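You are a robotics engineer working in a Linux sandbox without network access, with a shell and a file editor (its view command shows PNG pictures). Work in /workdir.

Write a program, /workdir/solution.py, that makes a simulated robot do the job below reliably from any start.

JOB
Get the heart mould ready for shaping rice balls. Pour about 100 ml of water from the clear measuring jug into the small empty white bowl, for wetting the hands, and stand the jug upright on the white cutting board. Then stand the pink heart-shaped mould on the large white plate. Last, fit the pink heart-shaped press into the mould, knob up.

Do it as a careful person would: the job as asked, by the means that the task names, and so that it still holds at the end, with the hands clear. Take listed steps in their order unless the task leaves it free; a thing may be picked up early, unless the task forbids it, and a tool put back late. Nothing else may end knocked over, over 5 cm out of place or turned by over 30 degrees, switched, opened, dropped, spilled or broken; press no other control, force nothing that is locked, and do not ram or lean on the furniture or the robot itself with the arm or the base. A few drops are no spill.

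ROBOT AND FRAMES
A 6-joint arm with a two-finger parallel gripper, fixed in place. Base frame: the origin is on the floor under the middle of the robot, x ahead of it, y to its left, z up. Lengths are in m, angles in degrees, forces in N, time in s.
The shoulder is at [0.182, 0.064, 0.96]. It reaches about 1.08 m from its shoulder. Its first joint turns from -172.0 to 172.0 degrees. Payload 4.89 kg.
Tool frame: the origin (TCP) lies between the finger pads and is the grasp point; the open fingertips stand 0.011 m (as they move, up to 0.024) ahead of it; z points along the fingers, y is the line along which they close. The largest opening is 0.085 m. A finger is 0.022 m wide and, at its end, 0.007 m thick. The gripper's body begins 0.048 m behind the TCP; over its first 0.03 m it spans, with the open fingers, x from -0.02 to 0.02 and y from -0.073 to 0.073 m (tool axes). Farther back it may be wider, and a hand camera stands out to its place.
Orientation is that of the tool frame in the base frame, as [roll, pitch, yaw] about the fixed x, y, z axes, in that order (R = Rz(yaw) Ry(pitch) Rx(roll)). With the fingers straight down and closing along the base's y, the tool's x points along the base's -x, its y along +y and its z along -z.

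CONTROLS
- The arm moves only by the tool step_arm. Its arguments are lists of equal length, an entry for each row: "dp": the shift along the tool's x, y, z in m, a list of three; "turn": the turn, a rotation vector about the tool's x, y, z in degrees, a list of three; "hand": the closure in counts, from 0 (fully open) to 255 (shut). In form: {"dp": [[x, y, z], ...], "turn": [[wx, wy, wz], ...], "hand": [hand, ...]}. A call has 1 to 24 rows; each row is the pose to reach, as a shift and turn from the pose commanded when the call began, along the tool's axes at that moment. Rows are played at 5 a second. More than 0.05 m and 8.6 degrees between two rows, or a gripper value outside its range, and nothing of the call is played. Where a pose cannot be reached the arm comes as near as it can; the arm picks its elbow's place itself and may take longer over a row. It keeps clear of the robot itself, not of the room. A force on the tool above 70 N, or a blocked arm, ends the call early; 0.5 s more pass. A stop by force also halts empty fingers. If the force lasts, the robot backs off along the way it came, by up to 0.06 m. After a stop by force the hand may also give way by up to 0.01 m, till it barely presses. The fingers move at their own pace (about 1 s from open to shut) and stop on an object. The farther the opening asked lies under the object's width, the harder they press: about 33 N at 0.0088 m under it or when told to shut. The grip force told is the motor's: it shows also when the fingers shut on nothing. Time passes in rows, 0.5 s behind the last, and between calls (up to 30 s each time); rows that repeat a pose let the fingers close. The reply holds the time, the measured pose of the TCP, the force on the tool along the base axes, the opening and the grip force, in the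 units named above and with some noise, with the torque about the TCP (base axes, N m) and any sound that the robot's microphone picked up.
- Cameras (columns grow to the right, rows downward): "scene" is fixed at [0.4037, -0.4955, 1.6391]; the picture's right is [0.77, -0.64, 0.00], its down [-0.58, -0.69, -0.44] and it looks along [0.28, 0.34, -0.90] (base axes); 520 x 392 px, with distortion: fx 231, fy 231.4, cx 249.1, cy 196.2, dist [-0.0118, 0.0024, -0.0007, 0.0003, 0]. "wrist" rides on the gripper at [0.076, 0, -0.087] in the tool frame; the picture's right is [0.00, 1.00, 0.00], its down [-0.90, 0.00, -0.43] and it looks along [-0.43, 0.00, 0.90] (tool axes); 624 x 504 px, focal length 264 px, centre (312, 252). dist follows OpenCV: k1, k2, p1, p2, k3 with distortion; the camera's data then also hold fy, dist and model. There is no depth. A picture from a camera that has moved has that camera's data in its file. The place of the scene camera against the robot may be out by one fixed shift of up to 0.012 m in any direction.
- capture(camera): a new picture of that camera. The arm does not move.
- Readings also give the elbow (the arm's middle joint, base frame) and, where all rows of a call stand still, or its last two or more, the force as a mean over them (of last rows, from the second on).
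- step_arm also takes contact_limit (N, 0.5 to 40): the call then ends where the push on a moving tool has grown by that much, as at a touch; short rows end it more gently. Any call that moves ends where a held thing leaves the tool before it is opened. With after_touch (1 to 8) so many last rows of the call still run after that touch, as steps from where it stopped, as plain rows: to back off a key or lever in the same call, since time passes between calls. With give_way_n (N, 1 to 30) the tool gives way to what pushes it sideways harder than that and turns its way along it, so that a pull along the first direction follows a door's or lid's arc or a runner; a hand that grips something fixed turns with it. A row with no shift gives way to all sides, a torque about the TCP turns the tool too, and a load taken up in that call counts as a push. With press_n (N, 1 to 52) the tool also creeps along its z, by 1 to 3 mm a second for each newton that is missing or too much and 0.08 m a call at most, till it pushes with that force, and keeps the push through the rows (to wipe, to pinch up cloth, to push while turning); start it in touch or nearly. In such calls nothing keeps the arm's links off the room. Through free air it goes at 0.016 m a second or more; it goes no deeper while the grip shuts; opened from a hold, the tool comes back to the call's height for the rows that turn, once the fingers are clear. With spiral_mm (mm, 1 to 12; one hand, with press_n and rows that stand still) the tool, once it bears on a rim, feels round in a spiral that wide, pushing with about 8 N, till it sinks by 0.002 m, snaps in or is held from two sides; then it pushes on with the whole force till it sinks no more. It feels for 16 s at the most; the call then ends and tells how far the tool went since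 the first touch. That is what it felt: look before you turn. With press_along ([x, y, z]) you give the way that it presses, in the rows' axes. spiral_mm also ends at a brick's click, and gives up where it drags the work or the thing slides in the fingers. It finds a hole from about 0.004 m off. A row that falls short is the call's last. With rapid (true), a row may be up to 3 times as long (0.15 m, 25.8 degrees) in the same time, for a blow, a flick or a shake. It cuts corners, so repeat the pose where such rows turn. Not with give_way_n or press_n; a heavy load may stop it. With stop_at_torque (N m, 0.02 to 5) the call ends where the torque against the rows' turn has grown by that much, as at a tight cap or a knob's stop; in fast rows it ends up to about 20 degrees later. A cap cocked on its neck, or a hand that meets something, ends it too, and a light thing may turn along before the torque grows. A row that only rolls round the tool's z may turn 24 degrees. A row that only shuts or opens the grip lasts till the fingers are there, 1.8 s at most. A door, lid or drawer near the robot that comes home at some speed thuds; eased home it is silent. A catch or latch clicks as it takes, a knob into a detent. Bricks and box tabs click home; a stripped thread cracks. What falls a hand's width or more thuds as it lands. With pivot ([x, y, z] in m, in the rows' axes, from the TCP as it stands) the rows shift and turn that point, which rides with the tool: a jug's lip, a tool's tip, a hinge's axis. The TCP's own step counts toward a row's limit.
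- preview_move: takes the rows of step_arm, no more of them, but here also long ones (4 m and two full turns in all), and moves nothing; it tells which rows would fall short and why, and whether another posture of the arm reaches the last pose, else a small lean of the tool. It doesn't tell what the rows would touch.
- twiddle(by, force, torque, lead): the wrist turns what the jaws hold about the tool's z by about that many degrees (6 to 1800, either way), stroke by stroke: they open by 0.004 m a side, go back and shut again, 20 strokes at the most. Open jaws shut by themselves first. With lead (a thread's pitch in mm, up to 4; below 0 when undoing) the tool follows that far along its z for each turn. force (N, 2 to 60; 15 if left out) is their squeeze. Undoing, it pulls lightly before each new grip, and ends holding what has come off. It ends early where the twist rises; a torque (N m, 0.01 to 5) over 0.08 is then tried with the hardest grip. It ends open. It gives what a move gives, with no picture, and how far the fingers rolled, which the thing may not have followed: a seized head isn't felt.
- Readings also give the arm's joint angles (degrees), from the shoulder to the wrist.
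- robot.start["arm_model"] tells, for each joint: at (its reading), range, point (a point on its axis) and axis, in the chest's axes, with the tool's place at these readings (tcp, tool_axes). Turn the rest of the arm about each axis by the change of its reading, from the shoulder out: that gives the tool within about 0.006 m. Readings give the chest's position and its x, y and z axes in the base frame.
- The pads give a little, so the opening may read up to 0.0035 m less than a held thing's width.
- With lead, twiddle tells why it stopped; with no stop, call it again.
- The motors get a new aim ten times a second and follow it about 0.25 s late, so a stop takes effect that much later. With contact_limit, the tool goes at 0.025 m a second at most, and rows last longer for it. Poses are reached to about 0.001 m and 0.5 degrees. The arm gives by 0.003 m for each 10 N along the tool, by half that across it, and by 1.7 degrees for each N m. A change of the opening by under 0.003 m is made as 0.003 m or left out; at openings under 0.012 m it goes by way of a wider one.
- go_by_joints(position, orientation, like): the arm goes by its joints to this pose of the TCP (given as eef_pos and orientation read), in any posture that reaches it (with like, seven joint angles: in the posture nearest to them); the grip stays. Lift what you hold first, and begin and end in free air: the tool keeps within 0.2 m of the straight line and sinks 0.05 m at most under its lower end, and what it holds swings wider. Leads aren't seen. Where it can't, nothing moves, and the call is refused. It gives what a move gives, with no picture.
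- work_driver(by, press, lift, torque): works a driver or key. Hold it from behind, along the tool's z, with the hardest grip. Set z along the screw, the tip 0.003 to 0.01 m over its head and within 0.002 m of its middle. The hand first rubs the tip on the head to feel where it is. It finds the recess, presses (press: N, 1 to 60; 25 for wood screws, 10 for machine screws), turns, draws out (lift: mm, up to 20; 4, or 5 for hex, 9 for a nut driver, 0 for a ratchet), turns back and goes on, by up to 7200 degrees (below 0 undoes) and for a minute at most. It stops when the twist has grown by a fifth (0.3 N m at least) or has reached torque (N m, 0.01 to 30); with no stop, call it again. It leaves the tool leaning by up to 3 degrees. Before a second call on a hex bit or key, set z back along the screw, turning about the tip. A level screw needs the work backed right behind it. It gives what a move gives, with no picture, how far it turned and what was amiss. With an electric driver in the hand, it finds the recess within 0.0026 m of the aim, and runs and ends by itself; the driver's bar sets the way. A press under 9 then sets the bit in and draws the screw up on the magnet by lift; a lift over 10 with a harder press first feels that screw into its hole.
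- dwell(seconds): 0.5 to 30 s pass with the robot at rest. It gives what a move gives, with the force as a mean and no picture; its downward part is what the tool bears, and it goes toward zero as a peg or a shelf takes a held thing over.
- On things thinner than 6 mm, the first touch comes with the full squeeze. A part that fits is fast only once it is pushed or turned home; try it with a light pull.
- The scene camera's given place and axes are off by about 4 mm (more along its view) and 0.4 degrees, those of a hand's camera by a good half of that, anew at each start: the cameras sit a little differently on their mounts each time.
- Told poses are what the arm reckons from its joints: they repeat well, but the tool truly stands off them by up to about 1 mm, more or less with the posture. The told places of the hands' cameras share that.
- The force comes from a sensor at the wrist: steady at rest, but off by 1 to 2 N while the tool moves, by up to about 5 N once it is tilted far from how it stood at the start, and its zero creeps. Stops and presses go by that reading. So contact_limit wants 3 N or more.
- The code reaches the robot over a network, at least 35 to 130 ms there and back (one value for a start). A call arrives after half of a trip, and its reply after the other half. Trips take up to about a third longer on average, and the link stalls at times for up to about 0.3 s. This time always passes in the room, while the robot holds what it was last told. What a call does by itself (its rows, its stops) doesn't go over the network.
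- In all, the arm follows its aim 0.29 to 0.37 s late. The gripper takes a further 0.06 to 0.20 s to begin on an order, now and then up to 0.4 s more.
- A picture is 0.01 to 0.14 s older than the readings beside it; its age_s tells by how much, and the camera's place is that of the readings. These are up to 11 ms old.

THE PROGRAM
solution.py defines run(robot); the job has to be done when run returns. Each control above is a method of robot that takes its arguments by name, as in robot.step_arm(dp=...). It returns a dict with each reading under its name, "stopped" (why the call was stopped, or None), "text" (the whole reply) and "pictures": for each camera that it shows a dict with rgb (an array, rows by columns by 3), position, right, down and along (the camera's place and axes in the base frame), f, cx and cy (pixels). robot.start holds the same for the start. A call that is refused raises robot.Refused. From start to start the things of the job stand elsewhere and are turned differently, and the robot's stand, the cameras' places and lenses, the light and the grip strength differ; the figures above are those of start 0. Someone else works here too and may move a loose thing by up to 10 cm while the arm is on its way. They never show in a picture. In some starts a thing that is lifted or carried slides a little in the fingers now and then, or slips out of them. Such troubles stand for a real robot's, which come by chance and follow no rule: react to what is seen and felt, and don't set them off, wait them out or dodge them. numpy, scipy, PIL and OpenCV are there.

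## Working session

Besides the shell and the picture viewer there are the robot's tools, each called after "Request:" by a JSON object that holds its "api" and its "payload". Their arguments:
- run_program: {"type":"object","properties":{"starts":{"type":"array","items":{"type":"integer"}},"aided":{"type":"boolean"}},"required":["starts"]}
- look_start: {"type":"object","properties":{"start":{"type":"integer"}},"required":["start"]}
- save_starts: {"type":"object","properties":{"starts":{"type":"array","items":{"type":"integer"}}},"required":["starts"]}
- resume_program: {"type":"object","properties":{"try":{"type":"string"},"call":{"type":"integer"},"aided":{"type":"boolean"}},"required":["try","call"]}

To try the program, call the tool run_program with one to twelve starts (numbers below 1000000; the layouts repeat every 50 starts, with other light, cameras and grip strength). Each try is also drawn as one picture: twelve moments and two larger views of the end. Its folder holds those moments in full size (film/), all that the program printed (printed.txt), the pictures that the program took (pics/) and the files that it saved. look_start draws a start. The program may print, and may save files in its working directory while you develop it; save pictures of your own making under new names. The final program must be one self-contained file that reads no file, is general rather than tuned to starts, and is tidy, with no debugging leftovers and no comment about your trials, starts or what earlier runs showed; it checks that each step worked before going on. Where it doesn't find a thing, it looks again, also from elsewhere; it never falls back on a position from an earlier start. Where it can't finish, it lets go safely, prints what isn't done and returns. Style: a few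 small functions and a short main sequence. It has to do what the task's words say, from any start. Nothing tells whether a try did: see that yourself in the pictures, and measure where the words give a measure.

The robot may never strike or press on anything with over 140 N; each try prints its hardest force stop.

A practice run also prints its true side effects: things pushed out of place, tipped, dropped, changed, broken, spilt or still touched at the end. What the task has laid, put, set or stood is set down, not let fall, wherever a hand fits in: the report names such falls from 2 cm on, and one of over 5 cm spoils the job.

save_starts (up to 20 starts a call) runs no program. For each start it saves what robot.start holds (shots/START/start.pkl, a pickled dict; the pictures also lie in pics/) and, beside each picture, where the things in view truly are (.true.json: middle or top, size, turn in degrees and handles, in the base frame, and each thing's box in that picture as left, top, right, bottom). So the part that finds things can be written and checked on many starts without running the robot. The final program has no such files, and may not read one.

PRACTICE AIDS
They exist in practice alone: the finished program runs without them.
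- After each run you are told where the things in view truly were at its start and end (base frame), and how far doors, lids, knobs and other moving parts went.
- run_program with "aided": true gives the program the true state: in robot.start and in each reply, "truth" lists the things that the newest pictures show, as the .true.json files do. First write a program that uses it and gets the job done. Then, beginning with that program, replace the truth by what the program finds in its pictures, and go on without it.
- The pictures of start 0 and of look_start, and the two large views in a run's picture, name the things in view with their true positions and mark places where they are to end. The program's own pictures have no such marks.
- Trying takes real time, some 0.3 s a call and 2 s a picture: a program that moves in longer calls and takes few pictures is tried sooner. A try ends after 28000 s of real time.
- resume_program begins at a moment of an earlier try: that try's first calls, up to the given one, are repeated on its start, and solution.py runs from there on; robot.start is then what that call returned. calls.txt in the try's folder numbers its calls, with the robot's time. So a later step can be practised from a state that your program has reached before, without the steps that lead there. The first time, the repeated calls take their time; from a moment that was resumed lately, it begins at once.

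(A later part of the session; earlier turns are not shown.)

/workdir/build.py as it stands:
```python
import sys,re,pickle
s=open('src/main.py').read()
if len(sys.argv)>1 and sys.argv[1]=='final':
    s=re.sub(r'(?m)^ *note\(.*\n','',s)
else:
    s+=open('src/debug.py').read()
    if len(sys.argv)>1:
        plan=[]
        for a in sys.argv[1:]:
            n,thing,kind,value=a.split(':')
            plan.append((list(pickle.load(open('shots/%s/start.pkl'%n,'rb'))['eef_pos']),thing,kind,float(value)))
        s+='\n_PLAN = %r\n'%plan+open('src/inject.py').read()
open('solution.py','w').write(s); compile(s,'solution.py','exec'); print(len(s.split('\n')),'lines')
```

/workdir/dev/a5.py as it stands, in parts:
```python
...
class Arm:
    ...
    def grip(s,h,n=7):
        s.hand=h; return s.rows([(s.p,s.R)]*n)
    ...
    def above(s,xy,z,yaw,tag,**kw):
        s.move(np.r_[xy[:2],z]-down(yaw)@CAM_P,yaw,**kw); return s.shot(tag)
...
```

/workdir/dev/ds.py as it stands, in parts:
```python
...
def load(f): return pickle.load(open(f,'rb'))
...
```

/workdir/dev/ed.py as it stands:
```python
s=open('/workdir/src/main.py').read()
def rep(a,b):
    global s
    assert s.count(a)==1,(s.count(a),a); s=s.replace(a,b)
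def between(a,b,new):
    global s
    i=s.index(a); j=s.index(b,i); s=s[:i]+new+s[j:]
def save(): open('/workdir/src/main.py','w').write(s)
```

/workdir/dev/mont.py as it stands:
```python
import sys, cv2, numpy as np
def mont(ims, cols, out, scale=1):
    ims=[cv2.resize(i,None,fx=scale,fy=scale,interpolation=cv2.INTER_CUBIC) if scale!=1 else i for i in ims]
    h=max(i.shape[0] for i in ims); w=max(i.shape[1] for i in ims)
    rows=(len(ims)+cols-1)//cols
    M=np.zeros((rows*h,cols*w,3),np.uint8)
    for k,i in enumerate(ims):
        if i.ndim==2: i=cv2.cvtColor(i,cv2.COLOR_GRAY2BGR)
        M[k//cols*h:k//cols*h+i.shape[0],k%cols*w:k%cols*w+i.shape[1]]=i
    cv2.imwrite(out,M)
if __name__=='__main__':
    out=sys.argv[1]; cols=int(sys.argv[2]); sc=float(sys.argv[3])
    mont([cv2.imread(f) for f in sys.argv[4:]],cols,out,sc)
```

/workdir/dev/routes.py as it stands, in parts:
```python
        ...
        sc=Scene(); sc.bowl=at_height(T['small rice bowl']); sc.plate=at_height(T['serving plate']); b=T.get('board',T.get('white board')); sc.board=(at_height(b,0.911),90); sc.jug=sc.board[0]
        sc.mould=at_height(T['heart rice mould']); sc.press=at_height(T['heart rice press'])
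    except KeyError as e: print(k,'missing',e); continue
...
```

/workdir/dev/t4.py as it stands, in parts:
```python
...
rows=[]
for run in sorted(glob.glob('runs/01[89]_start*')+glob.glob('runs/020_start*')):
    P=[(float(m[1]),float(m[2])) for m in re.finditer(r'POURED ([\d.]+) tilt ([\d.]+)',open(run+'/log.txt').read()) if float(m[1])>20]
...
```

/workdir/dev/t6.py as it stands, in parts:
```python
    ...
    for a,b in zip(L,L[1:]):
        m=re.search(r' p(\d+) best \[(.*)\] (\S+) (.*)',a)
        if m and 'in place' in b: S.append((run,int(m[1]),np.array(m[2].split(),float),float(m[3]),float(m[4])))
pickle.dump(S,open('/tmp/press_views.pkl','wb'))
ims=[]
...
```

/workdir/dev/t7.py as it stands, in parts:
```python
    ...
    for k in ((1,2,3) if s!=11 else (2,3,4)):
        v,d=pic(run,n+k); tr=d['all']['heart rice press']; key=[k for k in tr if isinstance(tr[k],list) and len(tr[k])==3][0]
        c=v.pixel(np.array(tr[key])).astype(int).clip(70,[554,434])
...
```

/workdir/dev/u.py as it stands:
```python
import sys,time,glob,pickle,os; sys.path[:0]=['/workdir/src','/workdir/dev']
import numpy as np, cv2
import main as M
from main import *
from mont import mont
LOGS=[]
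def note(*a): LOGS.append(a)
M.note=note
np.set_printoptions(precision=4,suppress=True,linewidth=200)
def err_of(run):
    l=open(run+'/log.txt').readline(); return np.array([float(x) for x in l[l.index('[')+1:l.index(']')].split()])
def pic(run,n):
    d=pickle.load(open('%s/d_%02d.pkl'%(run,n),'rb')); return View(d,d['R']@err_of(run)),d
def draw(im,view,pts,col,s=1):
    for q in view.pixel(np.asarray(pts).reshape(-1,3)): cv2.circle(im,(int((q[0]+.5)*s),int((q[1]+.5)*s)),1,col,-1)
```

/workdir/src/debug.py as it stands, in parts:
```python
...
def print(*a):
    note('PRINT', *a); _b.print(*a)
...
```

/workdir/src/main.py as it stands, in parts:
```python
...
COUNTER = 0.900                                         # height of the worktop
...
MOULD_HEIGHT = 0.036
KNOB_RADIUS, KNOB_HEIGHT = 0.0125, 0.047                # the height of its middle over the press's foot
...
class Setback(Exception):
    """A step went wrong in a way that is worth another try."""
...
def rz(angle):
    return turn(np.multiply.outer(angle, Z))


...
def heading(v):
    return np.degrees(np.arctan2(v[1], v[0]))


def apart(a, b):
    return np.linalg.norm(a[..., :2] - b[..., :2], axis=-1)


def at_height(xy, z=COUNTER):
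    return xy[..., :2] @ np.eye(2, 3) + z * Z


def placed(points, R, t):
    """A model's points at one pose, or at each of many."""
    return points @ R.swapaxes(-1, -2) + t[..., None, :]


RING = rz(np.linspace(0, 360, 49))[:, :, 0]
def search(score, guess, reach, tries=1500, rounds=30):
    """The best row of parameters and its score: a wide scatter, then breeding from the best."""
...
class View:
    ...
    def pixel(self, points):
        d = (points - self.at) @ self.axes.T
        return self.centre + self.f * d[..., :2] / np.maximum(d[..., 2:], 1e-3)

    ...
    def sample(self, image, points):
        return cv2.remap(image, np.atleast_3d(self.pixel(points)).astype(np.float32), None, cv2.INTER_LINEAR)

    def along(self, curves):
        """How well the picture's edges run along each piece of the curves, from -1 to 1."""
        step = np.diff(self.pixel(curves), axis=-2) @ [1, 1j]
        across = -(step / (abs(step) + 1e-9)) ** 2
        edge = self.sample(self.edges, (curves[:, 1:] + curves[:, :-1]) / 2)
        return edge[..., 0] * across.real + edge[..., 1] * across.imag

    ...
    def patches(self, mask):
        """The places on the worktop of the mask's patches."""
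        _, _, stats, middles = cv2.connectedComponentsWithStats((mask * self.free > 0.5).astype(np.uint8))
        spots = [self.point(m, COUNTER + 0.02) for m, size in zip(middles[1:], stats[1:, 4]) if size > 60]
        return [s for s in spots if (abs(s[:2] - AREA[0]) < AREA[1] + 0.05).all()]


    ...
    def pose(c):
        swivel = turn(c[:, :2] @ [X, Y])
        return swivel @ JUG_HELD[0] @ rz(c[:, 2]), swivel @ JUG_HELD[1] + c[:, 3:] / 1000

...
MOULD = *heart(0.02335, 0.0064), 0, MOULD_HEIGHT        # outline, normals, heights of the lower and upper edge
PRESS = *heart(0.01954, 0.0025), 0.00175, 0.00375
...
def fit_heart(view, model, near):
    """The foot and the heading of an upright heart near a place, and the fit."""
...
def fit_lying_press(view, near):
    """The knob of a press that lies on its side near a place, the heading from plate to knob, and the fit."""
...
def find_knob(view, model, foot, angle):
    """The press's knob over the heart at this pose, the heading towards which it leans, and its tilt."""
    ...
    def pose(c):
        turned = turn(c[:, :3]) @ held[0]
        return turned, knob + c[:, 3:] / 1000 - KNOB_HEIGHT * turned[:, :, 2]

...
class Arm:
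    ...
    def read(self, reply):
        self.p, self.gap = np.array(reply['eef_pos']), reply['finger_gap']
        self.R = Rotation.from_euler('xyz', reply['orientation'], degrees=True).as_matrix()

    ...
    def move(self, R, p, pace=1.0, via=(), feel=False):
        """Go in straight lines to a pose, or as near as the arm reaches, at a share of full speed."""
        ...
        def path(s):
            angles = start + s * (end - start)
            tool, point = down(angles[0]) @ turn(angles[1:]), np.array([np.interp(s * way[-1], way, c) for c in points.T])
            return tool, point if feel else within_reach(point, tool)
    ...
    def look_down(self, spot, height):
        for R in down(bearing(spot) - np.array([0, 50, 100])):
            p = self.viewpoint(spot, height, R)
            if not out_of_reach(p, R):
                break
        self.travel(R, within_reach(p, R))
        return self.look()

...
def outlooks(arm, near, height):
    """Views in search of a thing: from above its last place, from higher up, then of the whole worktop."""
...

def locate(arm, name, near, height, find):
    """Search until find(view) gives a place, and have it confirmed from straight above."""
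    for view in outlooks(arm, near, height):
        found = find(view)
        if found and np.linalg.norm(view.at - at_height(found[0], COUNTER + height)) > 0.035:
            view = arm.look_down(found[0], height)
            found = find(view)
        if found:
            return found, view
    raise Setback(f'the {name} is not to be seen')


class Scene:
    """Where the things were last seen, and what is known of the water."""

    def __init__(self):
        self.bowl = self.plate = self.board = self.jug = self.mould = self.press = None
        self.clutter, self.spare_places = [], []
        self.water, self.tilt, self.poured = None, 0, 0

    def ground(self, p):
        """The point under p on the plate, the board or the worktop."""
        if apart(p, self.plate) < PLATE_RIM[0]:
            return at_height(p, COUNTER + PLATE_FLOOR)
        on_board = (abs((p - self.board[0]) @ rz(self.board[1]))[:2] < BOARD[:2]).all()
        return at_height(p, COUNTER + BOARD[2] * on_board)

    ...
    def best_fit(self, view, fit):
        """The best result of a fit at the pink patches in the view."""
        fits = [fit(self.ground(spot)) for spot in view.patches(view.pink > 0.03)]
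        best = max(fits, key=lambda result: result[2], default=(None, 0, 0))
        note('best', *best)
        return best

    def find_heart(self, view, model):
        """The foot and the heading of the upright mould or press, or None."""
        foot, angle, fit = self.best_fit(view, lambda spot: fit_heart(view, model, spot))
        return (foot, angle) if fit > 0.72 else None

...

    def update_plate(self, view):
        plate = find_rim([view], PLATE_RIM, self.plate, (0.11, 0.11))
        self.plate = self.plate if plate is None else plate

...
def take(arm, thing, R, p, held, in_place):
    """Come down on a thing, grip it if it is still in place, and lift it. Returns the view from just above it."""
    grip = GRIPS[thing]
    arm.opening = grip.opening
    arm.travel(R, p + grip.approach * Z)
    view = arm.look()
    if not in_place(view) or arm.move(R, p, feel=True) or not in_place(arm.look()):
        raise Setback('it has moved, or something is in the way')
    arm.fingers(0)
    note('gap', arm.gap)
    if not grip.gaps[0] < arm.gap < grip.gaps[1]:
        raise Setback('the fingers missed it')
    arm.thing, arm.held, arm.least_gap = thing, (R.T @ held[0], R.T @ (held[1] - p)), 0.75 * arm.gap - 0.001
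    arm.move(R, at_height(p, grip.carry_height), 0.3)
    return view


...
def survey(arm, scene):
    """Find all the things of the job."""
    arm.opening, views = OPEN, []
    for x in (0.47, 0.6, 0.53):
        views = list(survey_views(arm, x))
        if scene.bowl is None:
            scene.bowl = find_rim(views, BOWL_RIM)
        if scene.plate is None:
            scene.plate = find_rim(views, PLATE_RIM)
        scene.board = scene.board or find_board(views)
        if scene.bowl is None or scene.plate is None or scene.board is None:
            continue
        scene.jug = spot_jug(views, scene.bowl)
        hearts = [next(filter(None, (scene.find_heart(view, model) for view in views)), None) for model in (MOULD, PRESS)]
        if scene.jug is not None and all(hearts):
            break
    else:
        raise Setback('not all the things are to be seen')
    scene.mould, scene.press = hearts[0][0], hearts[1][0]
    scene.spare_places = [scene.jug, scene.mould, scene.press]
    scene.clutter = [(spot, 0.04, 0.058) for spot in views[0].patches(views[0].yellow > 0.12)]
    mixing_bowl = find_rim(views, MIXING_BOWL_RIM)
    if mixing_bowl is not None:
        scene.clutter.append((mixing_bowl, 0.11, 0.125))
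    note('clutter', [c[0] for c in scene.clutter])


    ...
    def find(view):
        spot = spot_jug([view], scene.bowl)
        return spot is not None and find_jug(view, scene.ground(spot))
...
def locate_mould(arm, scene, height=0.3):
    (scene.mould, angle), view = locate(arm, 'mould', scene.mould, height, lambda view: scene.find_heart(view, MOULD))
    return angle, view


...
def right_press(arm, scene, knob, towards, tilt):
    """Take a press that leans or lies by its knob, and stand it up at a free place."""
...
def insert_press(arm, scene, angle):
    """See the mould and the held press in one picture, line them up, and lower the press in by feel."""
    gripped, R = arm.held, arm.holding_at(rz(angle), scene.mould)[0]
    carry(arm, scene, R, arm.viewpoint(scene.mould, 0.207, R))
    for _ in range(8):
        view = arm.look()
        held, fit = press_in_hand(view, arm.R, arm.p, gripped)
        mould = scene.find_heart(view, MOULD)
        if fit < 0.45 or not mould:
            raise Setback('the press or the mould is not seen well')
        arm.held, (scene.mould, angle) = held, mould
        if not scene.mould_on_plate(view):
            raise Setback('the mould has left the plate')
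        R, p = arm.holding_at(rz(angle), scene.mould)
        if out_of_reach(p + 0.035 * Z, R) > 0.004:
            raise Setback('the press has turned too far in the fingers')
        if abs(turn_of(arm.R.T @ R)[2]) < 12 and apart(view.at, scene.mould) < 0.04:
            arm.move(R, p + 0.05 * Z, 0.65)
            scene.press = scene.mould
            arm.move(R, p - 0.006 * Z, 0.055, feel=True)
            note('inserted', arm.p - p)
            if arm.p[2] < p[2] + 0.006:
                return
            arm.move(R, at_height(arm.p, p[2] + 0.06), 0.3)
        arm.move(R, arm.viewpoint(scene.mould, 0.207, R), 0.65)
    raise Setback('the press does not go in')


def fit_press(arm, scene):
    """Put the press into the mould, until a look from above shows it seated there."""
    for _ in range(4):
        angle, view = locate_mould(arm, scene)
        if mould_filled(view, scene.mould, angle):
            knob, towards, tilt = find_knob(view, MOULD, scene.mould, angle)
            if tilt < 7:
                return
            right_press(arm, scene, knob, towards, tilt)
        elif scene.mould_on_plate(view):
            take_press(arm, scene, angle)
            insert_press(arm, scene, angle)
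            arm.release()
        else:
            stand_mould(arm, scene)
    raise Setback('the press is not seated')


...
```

View /tmp/a.png

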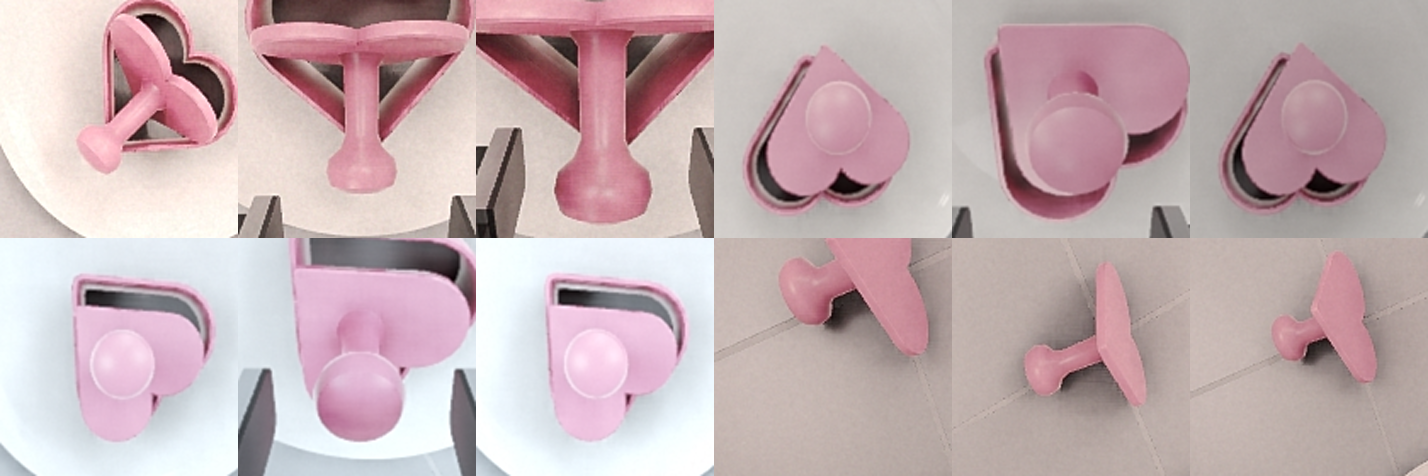

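```bash
cd /workdir && export OMP_NUM_THREADS=1 && cat > dev/t8.py <<'E'
from u import *
import json
seen=set()
for run in sorted(glob.glob('runs/01[79]_start*')+glob.glob('runs/020_start*')):
    s=run.split('start')[1]
    if s in seen: continue
    seen.add(s); out=[]
    T=pic(run,2)[1]['all']; m=np.array(T['heart rice mould']['centre']); p=np.array(T['heart rice press']['centre'])
    for n in range(3):
        v,d=pic(run,n); P=v.patches(v.pink>0.03); o=''
        for nm,q in (('m',m),('p',p)):
            c=[x for x in P if apart(x,q)<0.04]
            if c: o+='%s%.2f:%.2f/%.2f '%(nm,apart(v.at,q),fit_heart(v,MOULD,at_height(c[0]))[2],fit_heart(v,PRESS,at_height(c[0]))[2])
        out.append(o)
    print(s,'| '.join(out),flush=True)
E
python dev/t8.py
```

```text
10 m0.09:0.97/0.48 p0.15:0.48/1.00 | m0.38:0.97/0.66 p0.34:0.43/0.92 | 
11 m0.05:1.00/0.44 p0.20:0.45/1.00 | m0.30:0.97/0.65 p0.42:0.66/0.80 | 
14 m0.31:1.00/0.60 p0.18:0.54/0.99 | m0.05:1.00/0.46 p0.43:0.56/0.97 | m0.30:1.00/0.52 
18 m0.25:0.97/0.56 p0.25:0.57/0.92 | m0.15:0.99/0.47 p0.49:0.65/0.99 | m0.40:1.00/0.86 
2 m0.23:1.00/0.56 p0.11:0.41/1.00 | m0.09:1.00/0.46 p0.20:0.49/0.96 | m0.38:1.00/0.64 p0.50:1.00/1.00 
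26 m0.16:0.99/0.53 p0.05:0.39/0.75 | m0.18:0.96/0.48 p0.35:0.53/0.89 | m0.47:0.87/0.75 
3 m0.19:0.99/0.57 p0.09:0.32/1.00 | m0.16:0.97/0.54 p0.24:0.45/0.84 | m0.44:1.00/0.69 
5 m0.16:0.99/0.43 p0.15:0.51/0.99 | m0.21:1.00/0.56 p0.37:0.53/0.89 | m0.49:1.00/0.69 
55 m0.16:0.99/0.45 p0.15:0.53/0.99 | m0.21:1.00/0.57 p0.38:0.55/0.90 | m0.49:1.00/0.66 
57 m0.41:1.00/0.84 p0.20:0.43/1.00 | m0.22:1.00/0.55 p0.32:0.44/0.89 | m0.33:0.97/0.82 p0.58:0.79/0.85 
7 m0.41:1.00/0.82 p0.20:0.47/1.00 | m0.22:1.00/0.55 p0.31:0.44/0.88 | m0.33:0.97/0.79 p0.58:0.60/0.85 
8 m0.07:0.98/0.34 p0.21:0.49/0.99 | m0.29:0.85/0.64 p0.35:0.45/0.87 | p0.62:0.71/0.91 
1 m0.32:0.97/0.76 p0.18:0.46/0.82 | m0.20:0.99/0.55 p0.38:0.50/0.91 | m0.39:1.00/0.82 
12 m0.25:1.00/0.55 p0.15:0.49/1.00 | m0.09:0.99/0.51 p0.24:0.45/0.91 | m0.37:1.00/0.74 p0.52:0.71/0.89 
13 m0.27:1.00/0.68 p0.29:0.52/0.92 | m0.22:1.00/0.62 p0.54:0.60/0.91 | m0.45:0.97/0.84 
16 m0.14:1.00/0.52 p0.13:0.48/0.99 | m0.22:0.99/0.58 p0.43:0.59/0.98 | m0.51:1.00/0.63 
20 m0.23:1.00/0.50 p0.10:0.40/0.99 | m0.09:0.97/0.48 p0.35:0.58/0.86 | m0.37:1.00/0.73 
27 m0.24:0.97/0.58 p0.21:0.49/1.00 | m0.07:0.99/0.51 p0.33:0.55/0.94 | m0.37:0.99/0.72 p0.60:0.73/0.97 
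28 m0.21:0.97/0.58 p0.18:0.49/0.99 | m0.15:1.00/0.56 p0.42:0.65/0.94 | m0.43:0.87/0.75 
6 m0.01:0.99/0.42 p0.20:0.53/0.92 | m0.31:1.00/0.55 p0.42:0.48/0.98 | 
61 m0.05:1.00/0.42 p0.20:0.42/1.00 | m0.30:0.96/0.63 p0.42:0.62/0.87 | 
9 m0.27:0.93/0.62 p0.24:0.29/0.31 | m0.15:0.98/0.57 p0.50:0.50/0.78 | m0.39:1.00/0.54 
15 m0.14:1.00/0.41 p0.15:0.45/1.00 | m0.25:0.95/0.65 p0.41:0.63/0.96 | m0.53:1.00/0.75 
17 m0.30:0.97/0.73 p0.19:0.40/0.93 | m0.25:0.98/0.69 p0.13:0.44/0.99 | m0.47:1.00/0.72 p0.42:0.54/0.98 
19 m0.10:0.98/0.48 p0.24:0.38/0.73 | m0.29:1.00/0.65 p0.48:0.45/0.99 | 
21 m0.19:0.99/0.61 p0.06:0.51/1.00 | m0.33:1.00/0.79 p0.30:0.50/0.93 | m0.60:1.00/0.90 
22 m0.23:1.00/0.58 p0.19:0.49/0.96 | m0.23:0.91/0.71 p0.39:0.57/0.96 | m0.49:1.00/0.90 
23 m0.24:0.99/0.70 p0.11:0.34/0.99 | m0.25:1.00/0.57 p0.39:0.60/0.90 | m0.49:1.00/0.68 
24 m0.31:1.00/0.80 p0.25:0.48/0.95 | m0.34:0.96/0.80 p0.46:0.67/0.97 | m0.57:1.00/0.82 
25 m0.21:0.99/0.61 p0.10:0.44/1.00 | m0.18:1.00/0.57 p0.27:0.46/0.91 | m0.45:1.00/0.77 
29 m0.20:1.00/0.60 p0.07:0.52/1.00 | m0.15:0.98/0.51 p0.32:0.42/0.96 | m0.43:0.99/0.76 
```

```bash
cd /workdir && export OMP_NUM_THREADS=1 && cat > dev/e6.py <<'E'
import sys; sys.path.insert(0,'dev')
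from ed import *
between("def find_knob(view, model","def press_in_hand",'''def find_knob(view, model, foot, angle):
    """The middle of the press's knob, seen from above the heart with this pose. Its size tells its height."""
    outline = view.pixel(placed(model[0] + model[3] * Z, rz(angle), foot))
    cv2.polylines(view.edges, outline.reshape(2, -1, 2).round().astype(np.int32), False, 0, 7)

    def score(c):
        pink = np.tanh(15 * view.sample(view.pink, c[:, None] + 0.6 * KNOB_RADIUS * RING)).mean(-1)
        return view.along(c[:, None] + KNOB_RADIUS * RING).mean(-1) + 0.3 * pink
    knob, fit = search(score, foot + (KNOB_HEIGHT + 0.016) * Z, [0.055, 0.055, 0.022], 12000)
    note('knob', knob - foot, fit)
    return knob


''')
save()
E
python dev/e6.py; cat > dev/t5.py <<'E'
from u import *
import re
for run,n,foot,ang,fit in pickle.load(open('/tmp/press_views.pkl','rb')):
    v,d=pic(run,n); k=find_knob(v,PRESS,foot,ang)-foot; f=LOGS[-1][2]; print('%.0f,%.0f(%.2f) L%.2f|'%(1000*np.hypot(*k[:2]),1000*k[2],f,fit_lying_press(v,foot)[2]),end=' ')
print()
for run in sorted(glob.glob('runs/019_start*')+glob.glob('runs/02[012]_start*')):
    L=open(run+'/log.txt').read().split('\n')
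    for a,b,c in zip(L,L[1:],L[2:]):
        m=re.search(r' p(\d+) best \[(.*)\] (\S+) (.*)',a)
        if m and ' knob ' in c and 'floor' in b:
            foot=np.array(m[2].split(),float)
            v,d=pic(run,int(m[1])); k=find_knob(v,MOULD,foot,float(m[3]))-foot; print('%.0f,%.0f(%.2f)'%(1000*np.hypot(*k[:2]),1000*k[2],LOGS[-1][2]),end=' ')
print()
for run in ('runs/022_start11','runs/022_start0'):
    for n in range(31,len(glob.glob(run+'/d_*'))):
        v,d=pic(run,n); t=d['all']['heart rice press']; c=np.array(t['centre'])
        P=[x for x in v.patches(v.pink>0.03) if apart(x,c)<0.04]
        if t['tilt']>60 and P: print(n,'%.2f'%apart(v.at,c),t['tilt'],'U%.2f'%fit_heart(v,PRESS,at_height(P[0]))[2],'M%.2f'%fit_heart(v,MOULD,at_height(P[0]))[2],fit_lying_press(v,at_height(P[0])))
E
python dev/t5.py
```

```text
3,41(0.88) L0.58| 2,44(0.83) L0.69| 2,41(0.85) L0.67| 2,47(1.15) L0.64| 1,41(0.75) L0.66| 2,41(0.99) L0.66| 1,53(0.88) L0.61| 2,41(0.93) L0.66| 1,41(0.85) L0.66| 1,41(0.86) L0.65| 0,51(0.71) L0.65| 1,44(0.89) L0.66| 1,41(0.84) L0.66| 2,41(0.82) L0.66| 1,45(0.70) L0.62| 2,41(0.86) L0.62| 2,43(0.97) L0.65| 1,41(0.80) L0.64| 2,41(0.84) L0.66| 1,41(0.76) L0.65| 1,41(0.89) L0.66| 2,41(0.93) L0.64| 2,41(0.96) L0.63| 1,41(1.00) L0.63| 3,41(1.04) L0.67| 1,41(0.73) L0.66| 2,41(0.82) L0.62| 1,41(0.83) L0.66| 2,41(0.71) L0.64| 1,41(0.80) L0.63| 1,41(0.85) L0.65| 1,41(0.89) L0.65| 1,41(0.74) L0.64| 2,41(0.93) L0.66| 2,50(1.03) L0.67| 1,41(0.60) L0.64| 2,72(1.01) L0.64| 2,41(1.01) L0.65| 1,50(1.10) L0.64| 1,41(0.71) L0.63| 1,41(0.92) L0.67| 17,41(0.94) L0.65| 19,41(0.98) L0.66| 19,41(0.98) L0.66| 19,41(0.98) L0.66| 19,41(0.98) L0.66| 19,41(0.99) L0.64| 20,41(0.98) L0.66| 1,41(1.05) L0.66| 2,41(1.05) L0.65| 
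1,63(1.21) 2,59(1.26) 1,58(1.27) 2,58(1.25) 3,55(1.26) 2,58(1.26) 2,61(1.26) 0,59(1.26) 1,59(1.25) 2,58(1.26) 2,61(1.26) 0,52(1.20) 0,54(1.18) 2,62(1.26) 3,59(1.25) 2,64(1.26) 2,58(1.25) 2,54(1.26) 2,55(1.27) 1,64(1.27) 0,56(1.26) 0,62(1.26) 2,54(1.26) 1,55(1.26) 2,56(1.26) 2,64(1.25) 1,63(1.27) 2,61(1.25) 0,53(1.25) 1,60(1.26) 1,54(1.27) 2,59(1.26) 1,60(1.26) 1,60(1.27) 38,41(0.76) 2,61(1.24) 15,75(0.80) 10,85(0.81) 14,85(0.80) 13,85(0.79) 13,85(0.82) 13,85(0.87) 10,85(0.87) 1,58(1.26) 1,59(1.26) 10,85(1.14) 10,85(1.16) 10,85(1.10) 10,85(1.11) 10,85(1.07) 10,85(1.09) 10,85(1.10) 
31 0.11 113 U0.49 M0.52 (array([ 0.5709, -0.2743,  0.9125]), np.float64(-95.05217098752864), np.float32(0.73262453))
32 0.02 113 U0.48 M0.37 (array([ 0.5752, -0.2759,  0.9125]), np.float64(-104.32580740869439), np.float32(0.78788924))
33 0.11 113 U0.67 M0.44 (array([ 0.5708, -0.2721,  0.9125]), np.float64(-88.45436380760896), np.float32(0.6684375))
34 0.62 113 U0.66 M0.69 (array([ 0.5616, -0.2492,  0.9125]), np.float64(161.44575052755272), np.float32(0.61210215))
35 0.22 113 U0.51 M0.50 (array([ 0.5989, -0.2311,  0.9125]), np.float64(-7.200352940315071), np.float32(0.6385356))
36 0.35 113 U0.84 M0.55 (array([ 0.556 , -0.2235,  0.9125]), np.float64(-167.05186003986677), np.float32(0.5607877))
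38 0.19 113 U0.72 M0.43 (array([ 0.5737, -0.2744,  0.9125]), np.float64(-106.39656153269759), np.float32(0.7220886))
42 0.29 113 U0.75 M0.50 (array([ 0.5516, -0.2307,  0.9125]), np.float64(130.89387213251075), np.float32(0.6268673))
43 0.21 113 U0.56 M0.44 (array([ 0.5988, -0.2285,  0.9125]), np.float64(-1.0401301835032655), np.float32(0.66822183))
44 0.06 113 U0.62 M0.41 (array([ 0.5745, -0.2757,  0.9125]), np.float64(-99.12611449638457), np.float32(0.74127555))
46 0.21 113 U0.58 M0.45 (array([ 0.5714, -0.2732,  0.9125]), np.float64(-79.1603963979478), np.float32(0.684263))
47 0.11 113 U0.55 M0.47 (array([ 0.5745, -0.2279,  0.9125]), np.float64(80.5673300677841), np.float32(0.7166749))
48 0.11 113 U0.52 M0.40 (array([ 0.5715, -0.2714,  0.9125]), np.float64(-85.52970979944979), np.float32(0.677619))
49 0.62 113 U0.67 M0.71 (array([ 0.5581, -0.2436,  0.9125]), np.float64(157.21984882631932), np.float32(0.6084039))
50 0.22 113 U0.52 M0.50 (array([ 0.5979, -0.2291,  0.9125]), np.float64(-2.9443765479433637), np.float32(0.64835036))
51 0.35 113 U0.84 M0.55 (array([ 0.5574, -0.2249,  0.9125]), np.float64(-172.30993509765844), np.float32(0.5480479))
53 0.19 113 U0.70 M0.35 (array([ 0.5743, -0.2744,  0.9125]), np.float64(-103.01133169446592), np.float32(0.6968407))
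57 0.29 113 U0.75 M0.51 (array([ 0.5526, -0.2328,  0.9125]), np.float64(121.30483138820387), np.float32(0.5514575))
58 0.01 113 U0.48 M0.40 (array([ 0.5744, -0.2769,  0.9125]), np.float64(-99.00036874511335), np.float32(0.8259655))
59 0.07 113 U0.62 M0.43 (array([ 0.5744, -0.2736,  0.9125]), np.float64(-102.97877692838323), np.float32(0.77333605))
61 0.21 113 U0.56 M0.46 (array([ 0.5722, -0.273 ,  0.9125]), np.float64(-77.85811412598082), np.float32(0.6613941))
62 0.11 113 U0.50 M0.51 (array([ 0.5704, -0.2739,  0.9125]), np.float64(-96.5778447444094), np.float32(0.69719833))
63 0.02 113 U0.48 M0.37 (array([ 0.5753, -0.2746,  0.9125]), np.float64(-102.78836713135829), np.float32(0.8445389))
64 0.01 113 U0.51 M0.39 (array([ 0.571 , -0.2757,  0.9125]), np.float64(-104.20956469333804), np.float32(0.8346294))
65 0.01 113 U0.43 M0.39 (array([ 0.5711, -0.2778,  0.9125]), np.float64(-97.44517552512572), np.float32(0.79401386))
36 0.09 103 U0.77 M0.65 (array([0.491 , 0.0234, 0.9125]), np.float64(-36.156531211648115), np.float32(0.68806446))
37 0.03 103 U0.61 M0.37 (array([0.4371, 0.0258, 0.9125]), np.float64(-144.92549979348516), np.float32(0.85040355))
38 0.14 103 U0.46 M0.87 (array([0.4603, 0.0603, 0.9125]), np.float64(121.12791209646235), np.float32(0.5533915))
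```

```bash
cd /workdir && export OMP_NUM_THREADS=1 && cat > dev/e7.py <<'E'
import sys; sys.path.insert(0,'dev')
from ed import *
between("def find_knob(view, model","def press_in_hand",'''def find_knob(view, model, foot, angle):
    """The press's knob, seen from above the heart with this pose. The press may also stand on that heart's edge."""
    outline = view.pixel(placed(model[0] + model[3] * Z, rz(angle), foot))
    cv2.polylines(view.edges, outline.reshape(2, -1, 2).round().astype(np.int32), False, 0, 7)

    def knobs(c):
        return at_height(c, foot[2] + KNOB_HEIGHT + model[3] * (c[:, 2:] > 0))[:, None]

    def score(c):
        pink = np.tanh(15 * view.sample(view.pink, knobs(c) + 0.6 * KNOB_RADIUS * RING)).mean(-1)
        return view.along(knobs(c) + KNOB_RADIUS * RING).mean(-1) + 0.3 * pink
    c, fit = search(score, [*foot[:2], 0], [0.055, 0.055, 1], 12000)
    note('knob', knobs(c[None])[0, 0] - foot, fit)
    return knobs(c[None])[0, 0]


def leaning(knob, foot):
    """The heading towards which the press leans, and its tilt."""
    return heading(knob - foot), np.degrees(np.arcsin(min(0.85, apart(knob, foot) / (knob - foot)[2])))


''')
rep('''        fits = [fit(self.ground(spot)) for spot in view.patches(view.pink > 0.03)]
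''','''        spots = [spot for spot in view.patches(view.pink > 0.03) if apart(spot, view.at) < view.at[2] - spot[2]]
        fits = [fit(self.ground(spot)) for spot in spots]
''')
rep('''        """The best result of a fit at the pink patches in the view."""''','''        """The best result of a fit at the pink patches that the view shows steeply enough."""''')
between("    def find_heart(self, view, model):","    def update_plate",'''    def find_mould(self, view):
        """The foot and the heading of the mould, or None."""
        foot, angle, fit = self.best_fit(view, lambda spot: fit_heart(view, MOULD, spot))
        return (foot, angle) if fit > 0.72 else None

    def find_press(self, view):
        """The press's knob, its heading (if tilted: the way it leans) and its tilt, or None."""
        mould = self.find_mould(view)
        if mould:
            outline = placed(1.04 * MOULD[0], rz(mould[1]), mould[0])
            hull = cv2.convexHull(view.pixel(np.r_[outline, outline + MOULD_HEIGHT * Z]).round().astype(np.int32))
            cv2.fillConvexPoly(view.pink, hull, 0)
        foot, angle, fit = self.best_fit(view, lambda spot: fit_heart(view, PRESS, spot))
        if fit > 0.72:
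            knob = find_knob(view, PRESS, foot, angle) if apart(foot, view.at) < 0.1 else foot
            return (knob, *leaning(knob, foot)) if apart(knob, foot) > 0.008 else (foot + KNOB_HEIGHT * Z, angle, 0)
        knob, towards, fit = self.best_fit(view, lambda spot: fit_lying_press(view, spot))
        return (knob, towards, 105) if fit > 0.55 and (fit > 0.72 or apart(knob, view.at) > 0.1) else None

''')
between("        hearts = [next(filter","    scene.spare_places = [scene.jug",'''        mould = next(filter(None, map(scene.find_mould, views)), None)
        press = next(filter(None, map(scene.find_press, views)), None)
        if scene.jug is not None and mould and press:
            break
    else:
        raise Setback('not all the things are to be seen')
    scene.mould, scene.press = mould[0], scene.ground(press[0])
''')
rep("lambda view: scene.find_heart(view, MOULD))","scene.find_mould)")
rep("mould = scene.find_heart(view, MOULD)\n        if fit < 0.45","mould = scene.find_mould(view)\n        if fit < 0.45")
rep('''            knob, towards, tilt = find_knob(view, MOULD, scene.mould, angle)
            if tilt < 7:
                return
            right_press(arm, scene, knob, towards, tilt)
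''','''            knob = find_knob(view, MOULD, scene.mould, angle)
            if apart(knob, scene.mould) < 0.005:
                return
            right_press(arm, scene, knob, *leaning(knob, scene.mould))
''')
rep("arm.move(R, at_height(p, grip.carry_height), 0.3)","arm.move(R, at_height(p, max(grip.carry_height, p[2] + 0.03)), 0.3)")
between("def locate(arm, name","class Scene",'''def locate(arm, name, near, height, find):
    """Search until find(view) gives a place, and have it confirmed from straight above."""
    for view in outlooks(arm, near, height):
        found = find(view)
        for tolerance in (0.035, 0.06):
            if found and np.linalg.norm(view.at - at_height(found[0], COUNTER + height)) > tolerance:
                view = arm.look_down(found[0], height)
                found = find(view)
        if found and apart(view.at, found[0]) < 0.1:
            return found, view
    raise Setback(f'the {name} is not to be seen')


''')
save()
E
python dev/e7.py; grep -n "find_heart" src/main.py; cat > dev/t5.py <<'E'
from u import *
import re
for run,n,foot,ang,fit in pickle.load(open('/tmp/press_views.pkl','rb')):
    v,d=pic(run,n); k=find_knob(v,PRESS,foot,ang)-foot; f=LOGS[-1][2]; print('%.0f,%.0f'%(1000*np.hypot(*k[:2]),1000*k[2]),end=' ')
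print()
for run in sorted(glob.glob('runs/019_start*')+glob.glob('runs/02[012]_start*')):
    L=open(run+'/log.txt').read().split('\n')
    for a,b,c in zip(L,L[1:],L[2:]):
        m=re.search(r' p(\d+) best \[(.*)\] (\S+) (.*)',a)
        if m and ' knob ' in c and 'floor' in b:
            foot=np.array(m[2].split(),float)
            v,d=pic(run,int(m[1])); k=find_knob(v,MOULD,foot,float(m[3]))-foot; print('%.0f,%.0f(%.2f)'%(1000*np.hypot(*k[:2]),1000*k[2],LOGS[-1][2]),end=' ')
print(); seen=set()
for run in sorted(glob.glob('runs/01[79]_start*')+glob.glob('runs/020_start*')):
    s=run.split('start')[1]
    if s in seen: continue
    seen.add(s)
    T=pic(run,2)[1]['all']; m=np.array(T['heart rice mould']['centre']); p=np.array(T['heart rice press']['centre'])
    views=[pic(run,n)[0] for n in range(3)]; sc=Scene(); sc.plate=np.array([.8,-.3,.9]); sc.board=(np.array([.8,.08,.911]),90)
    t=time.time(); mould = next(filter(None, map(sc.find_mould, views)), None); press = next(filter(None, map(sc.find_press, views)), None)
    print(s,'%.0f %.0f t%d %.1fs |'%(1000*apart(mould[0],m),1000*apart(press[0],p),press[2],time.time()-t) if mould and press else 'NONE',end=' ',flush=True)
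E
python dev/t5.py
```

```text
3,47 2,47 2,47 2,47 1,47 2,47 1,51 2,47 1,47 1,47 1,51 1,47 1,47 2,47 1,47 3,47 2,47 1,47 2,47 2,47 1,47 2,47 2,47 1,47 3,47 1,47 2,47 1,47 1,47 1,47 1,47 1,47 2,47 1,47 3,51 0,47 2,51 2,47 1,51 0,47 2,47 17,47 19,47 19,47 19,47 19,47 19,47 20,47 1,47 2,47 
0,47(1.21) 2,47(1.26) 1,47(1.27) 2,47(1.25) 2,47(1.26) 2,47(1.26) 3,47(1.26) 0,47(1.26) 1,47(1.25) 2,47(1.26) 2,47(1.26) 0,47(1.20) 1,47(1.18) 3,47(1.26) 2,47(1.25) 1,47(1.26) 2,47(1.25) 1,47(1.26) 2,47(1.27) 2,47(1.26) 0,47(1.26) 0,47(1.26) 2,47(1.26) 1,47(1.25) 2,47(1.26) 2,47(1.24) 1,47(1.26) 2,47(1.25) 0,47(1.25) 1,47(1.25) 1,47(1.26) 2,47(1.26) 1,47(1.26) 1,47(1.27) 37,47(0.75) 2,47(1.24) 15,83(0.79) 10,83(0.80) 14,83(0.80) 13,83(0.78) 13,83(0.81) 13,83(0.86) 11,83(0.86) 1,47(1.25) 1,47(1.26) 10,83(1.13) 10,83(1.15) 10,83(1.09) 10,83(1.10) 10,83(1.05) 10,83(1.08) 10,83(1.09) 
10 2 1 t0 1.5s | 11 0 2 t0 1.5s | 14 2 2 t0 1.4s | 18 2 3 t0 1.4s | 2 3 2 t0 1.4s | 26 2 2 t0 1.6s | 3 2 2 t0 1.5s | 5 1 1 t0 1.4s | 55 1 0 t0 1.4s | 57 2 2 t0 1.5s | 7 2 1 t0 1.5s | 8 1 1 t0 1.4s | 1 0 1 t0 1.4s | 12 3 3 t0 1.5s | 13 4 1 t0 1.5s | 16 3 2 t0 1.5s | 20 4 4 t0 1.5s | 27 2 2 t0 1.5s | 28 1 0 t0 1.4s | 6 3 2 t0 1.5s | 61 2 2 t0 1.5s | 9 0 17 t105 1.5s | 15 1 1 t0 1.5s | 17 1 1 t0 1.7s | 19 0 10 t0 1.5s | 21 0 2 t0 1.6s | 22 4 4 t0 1.5s | 23 3 3 t0 1.5s | 24 6 9 t0 1.5s | 25 2 2 t0 1.6s | 29 2 2 t0 1.6s | 
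```

```bash
cd /workdir && python - <<'E'
import sys; sys.path.insert(0,'dev')
from ed import *
rep("if apart(knob, scene.mould) < 0.005:","if np.linalg.norm(knob - scene.mould - KNOB_HEIGHT * Z) < 0.006:")
save()
E
python build.py 4:press:rim:1.6 7:press:rim:3.1 11:press:tip-:-0.2 12:press:tip+:0.05 14:press:rim:4.7 26:press:tip-:0.2
```

```text
1073 lines
```

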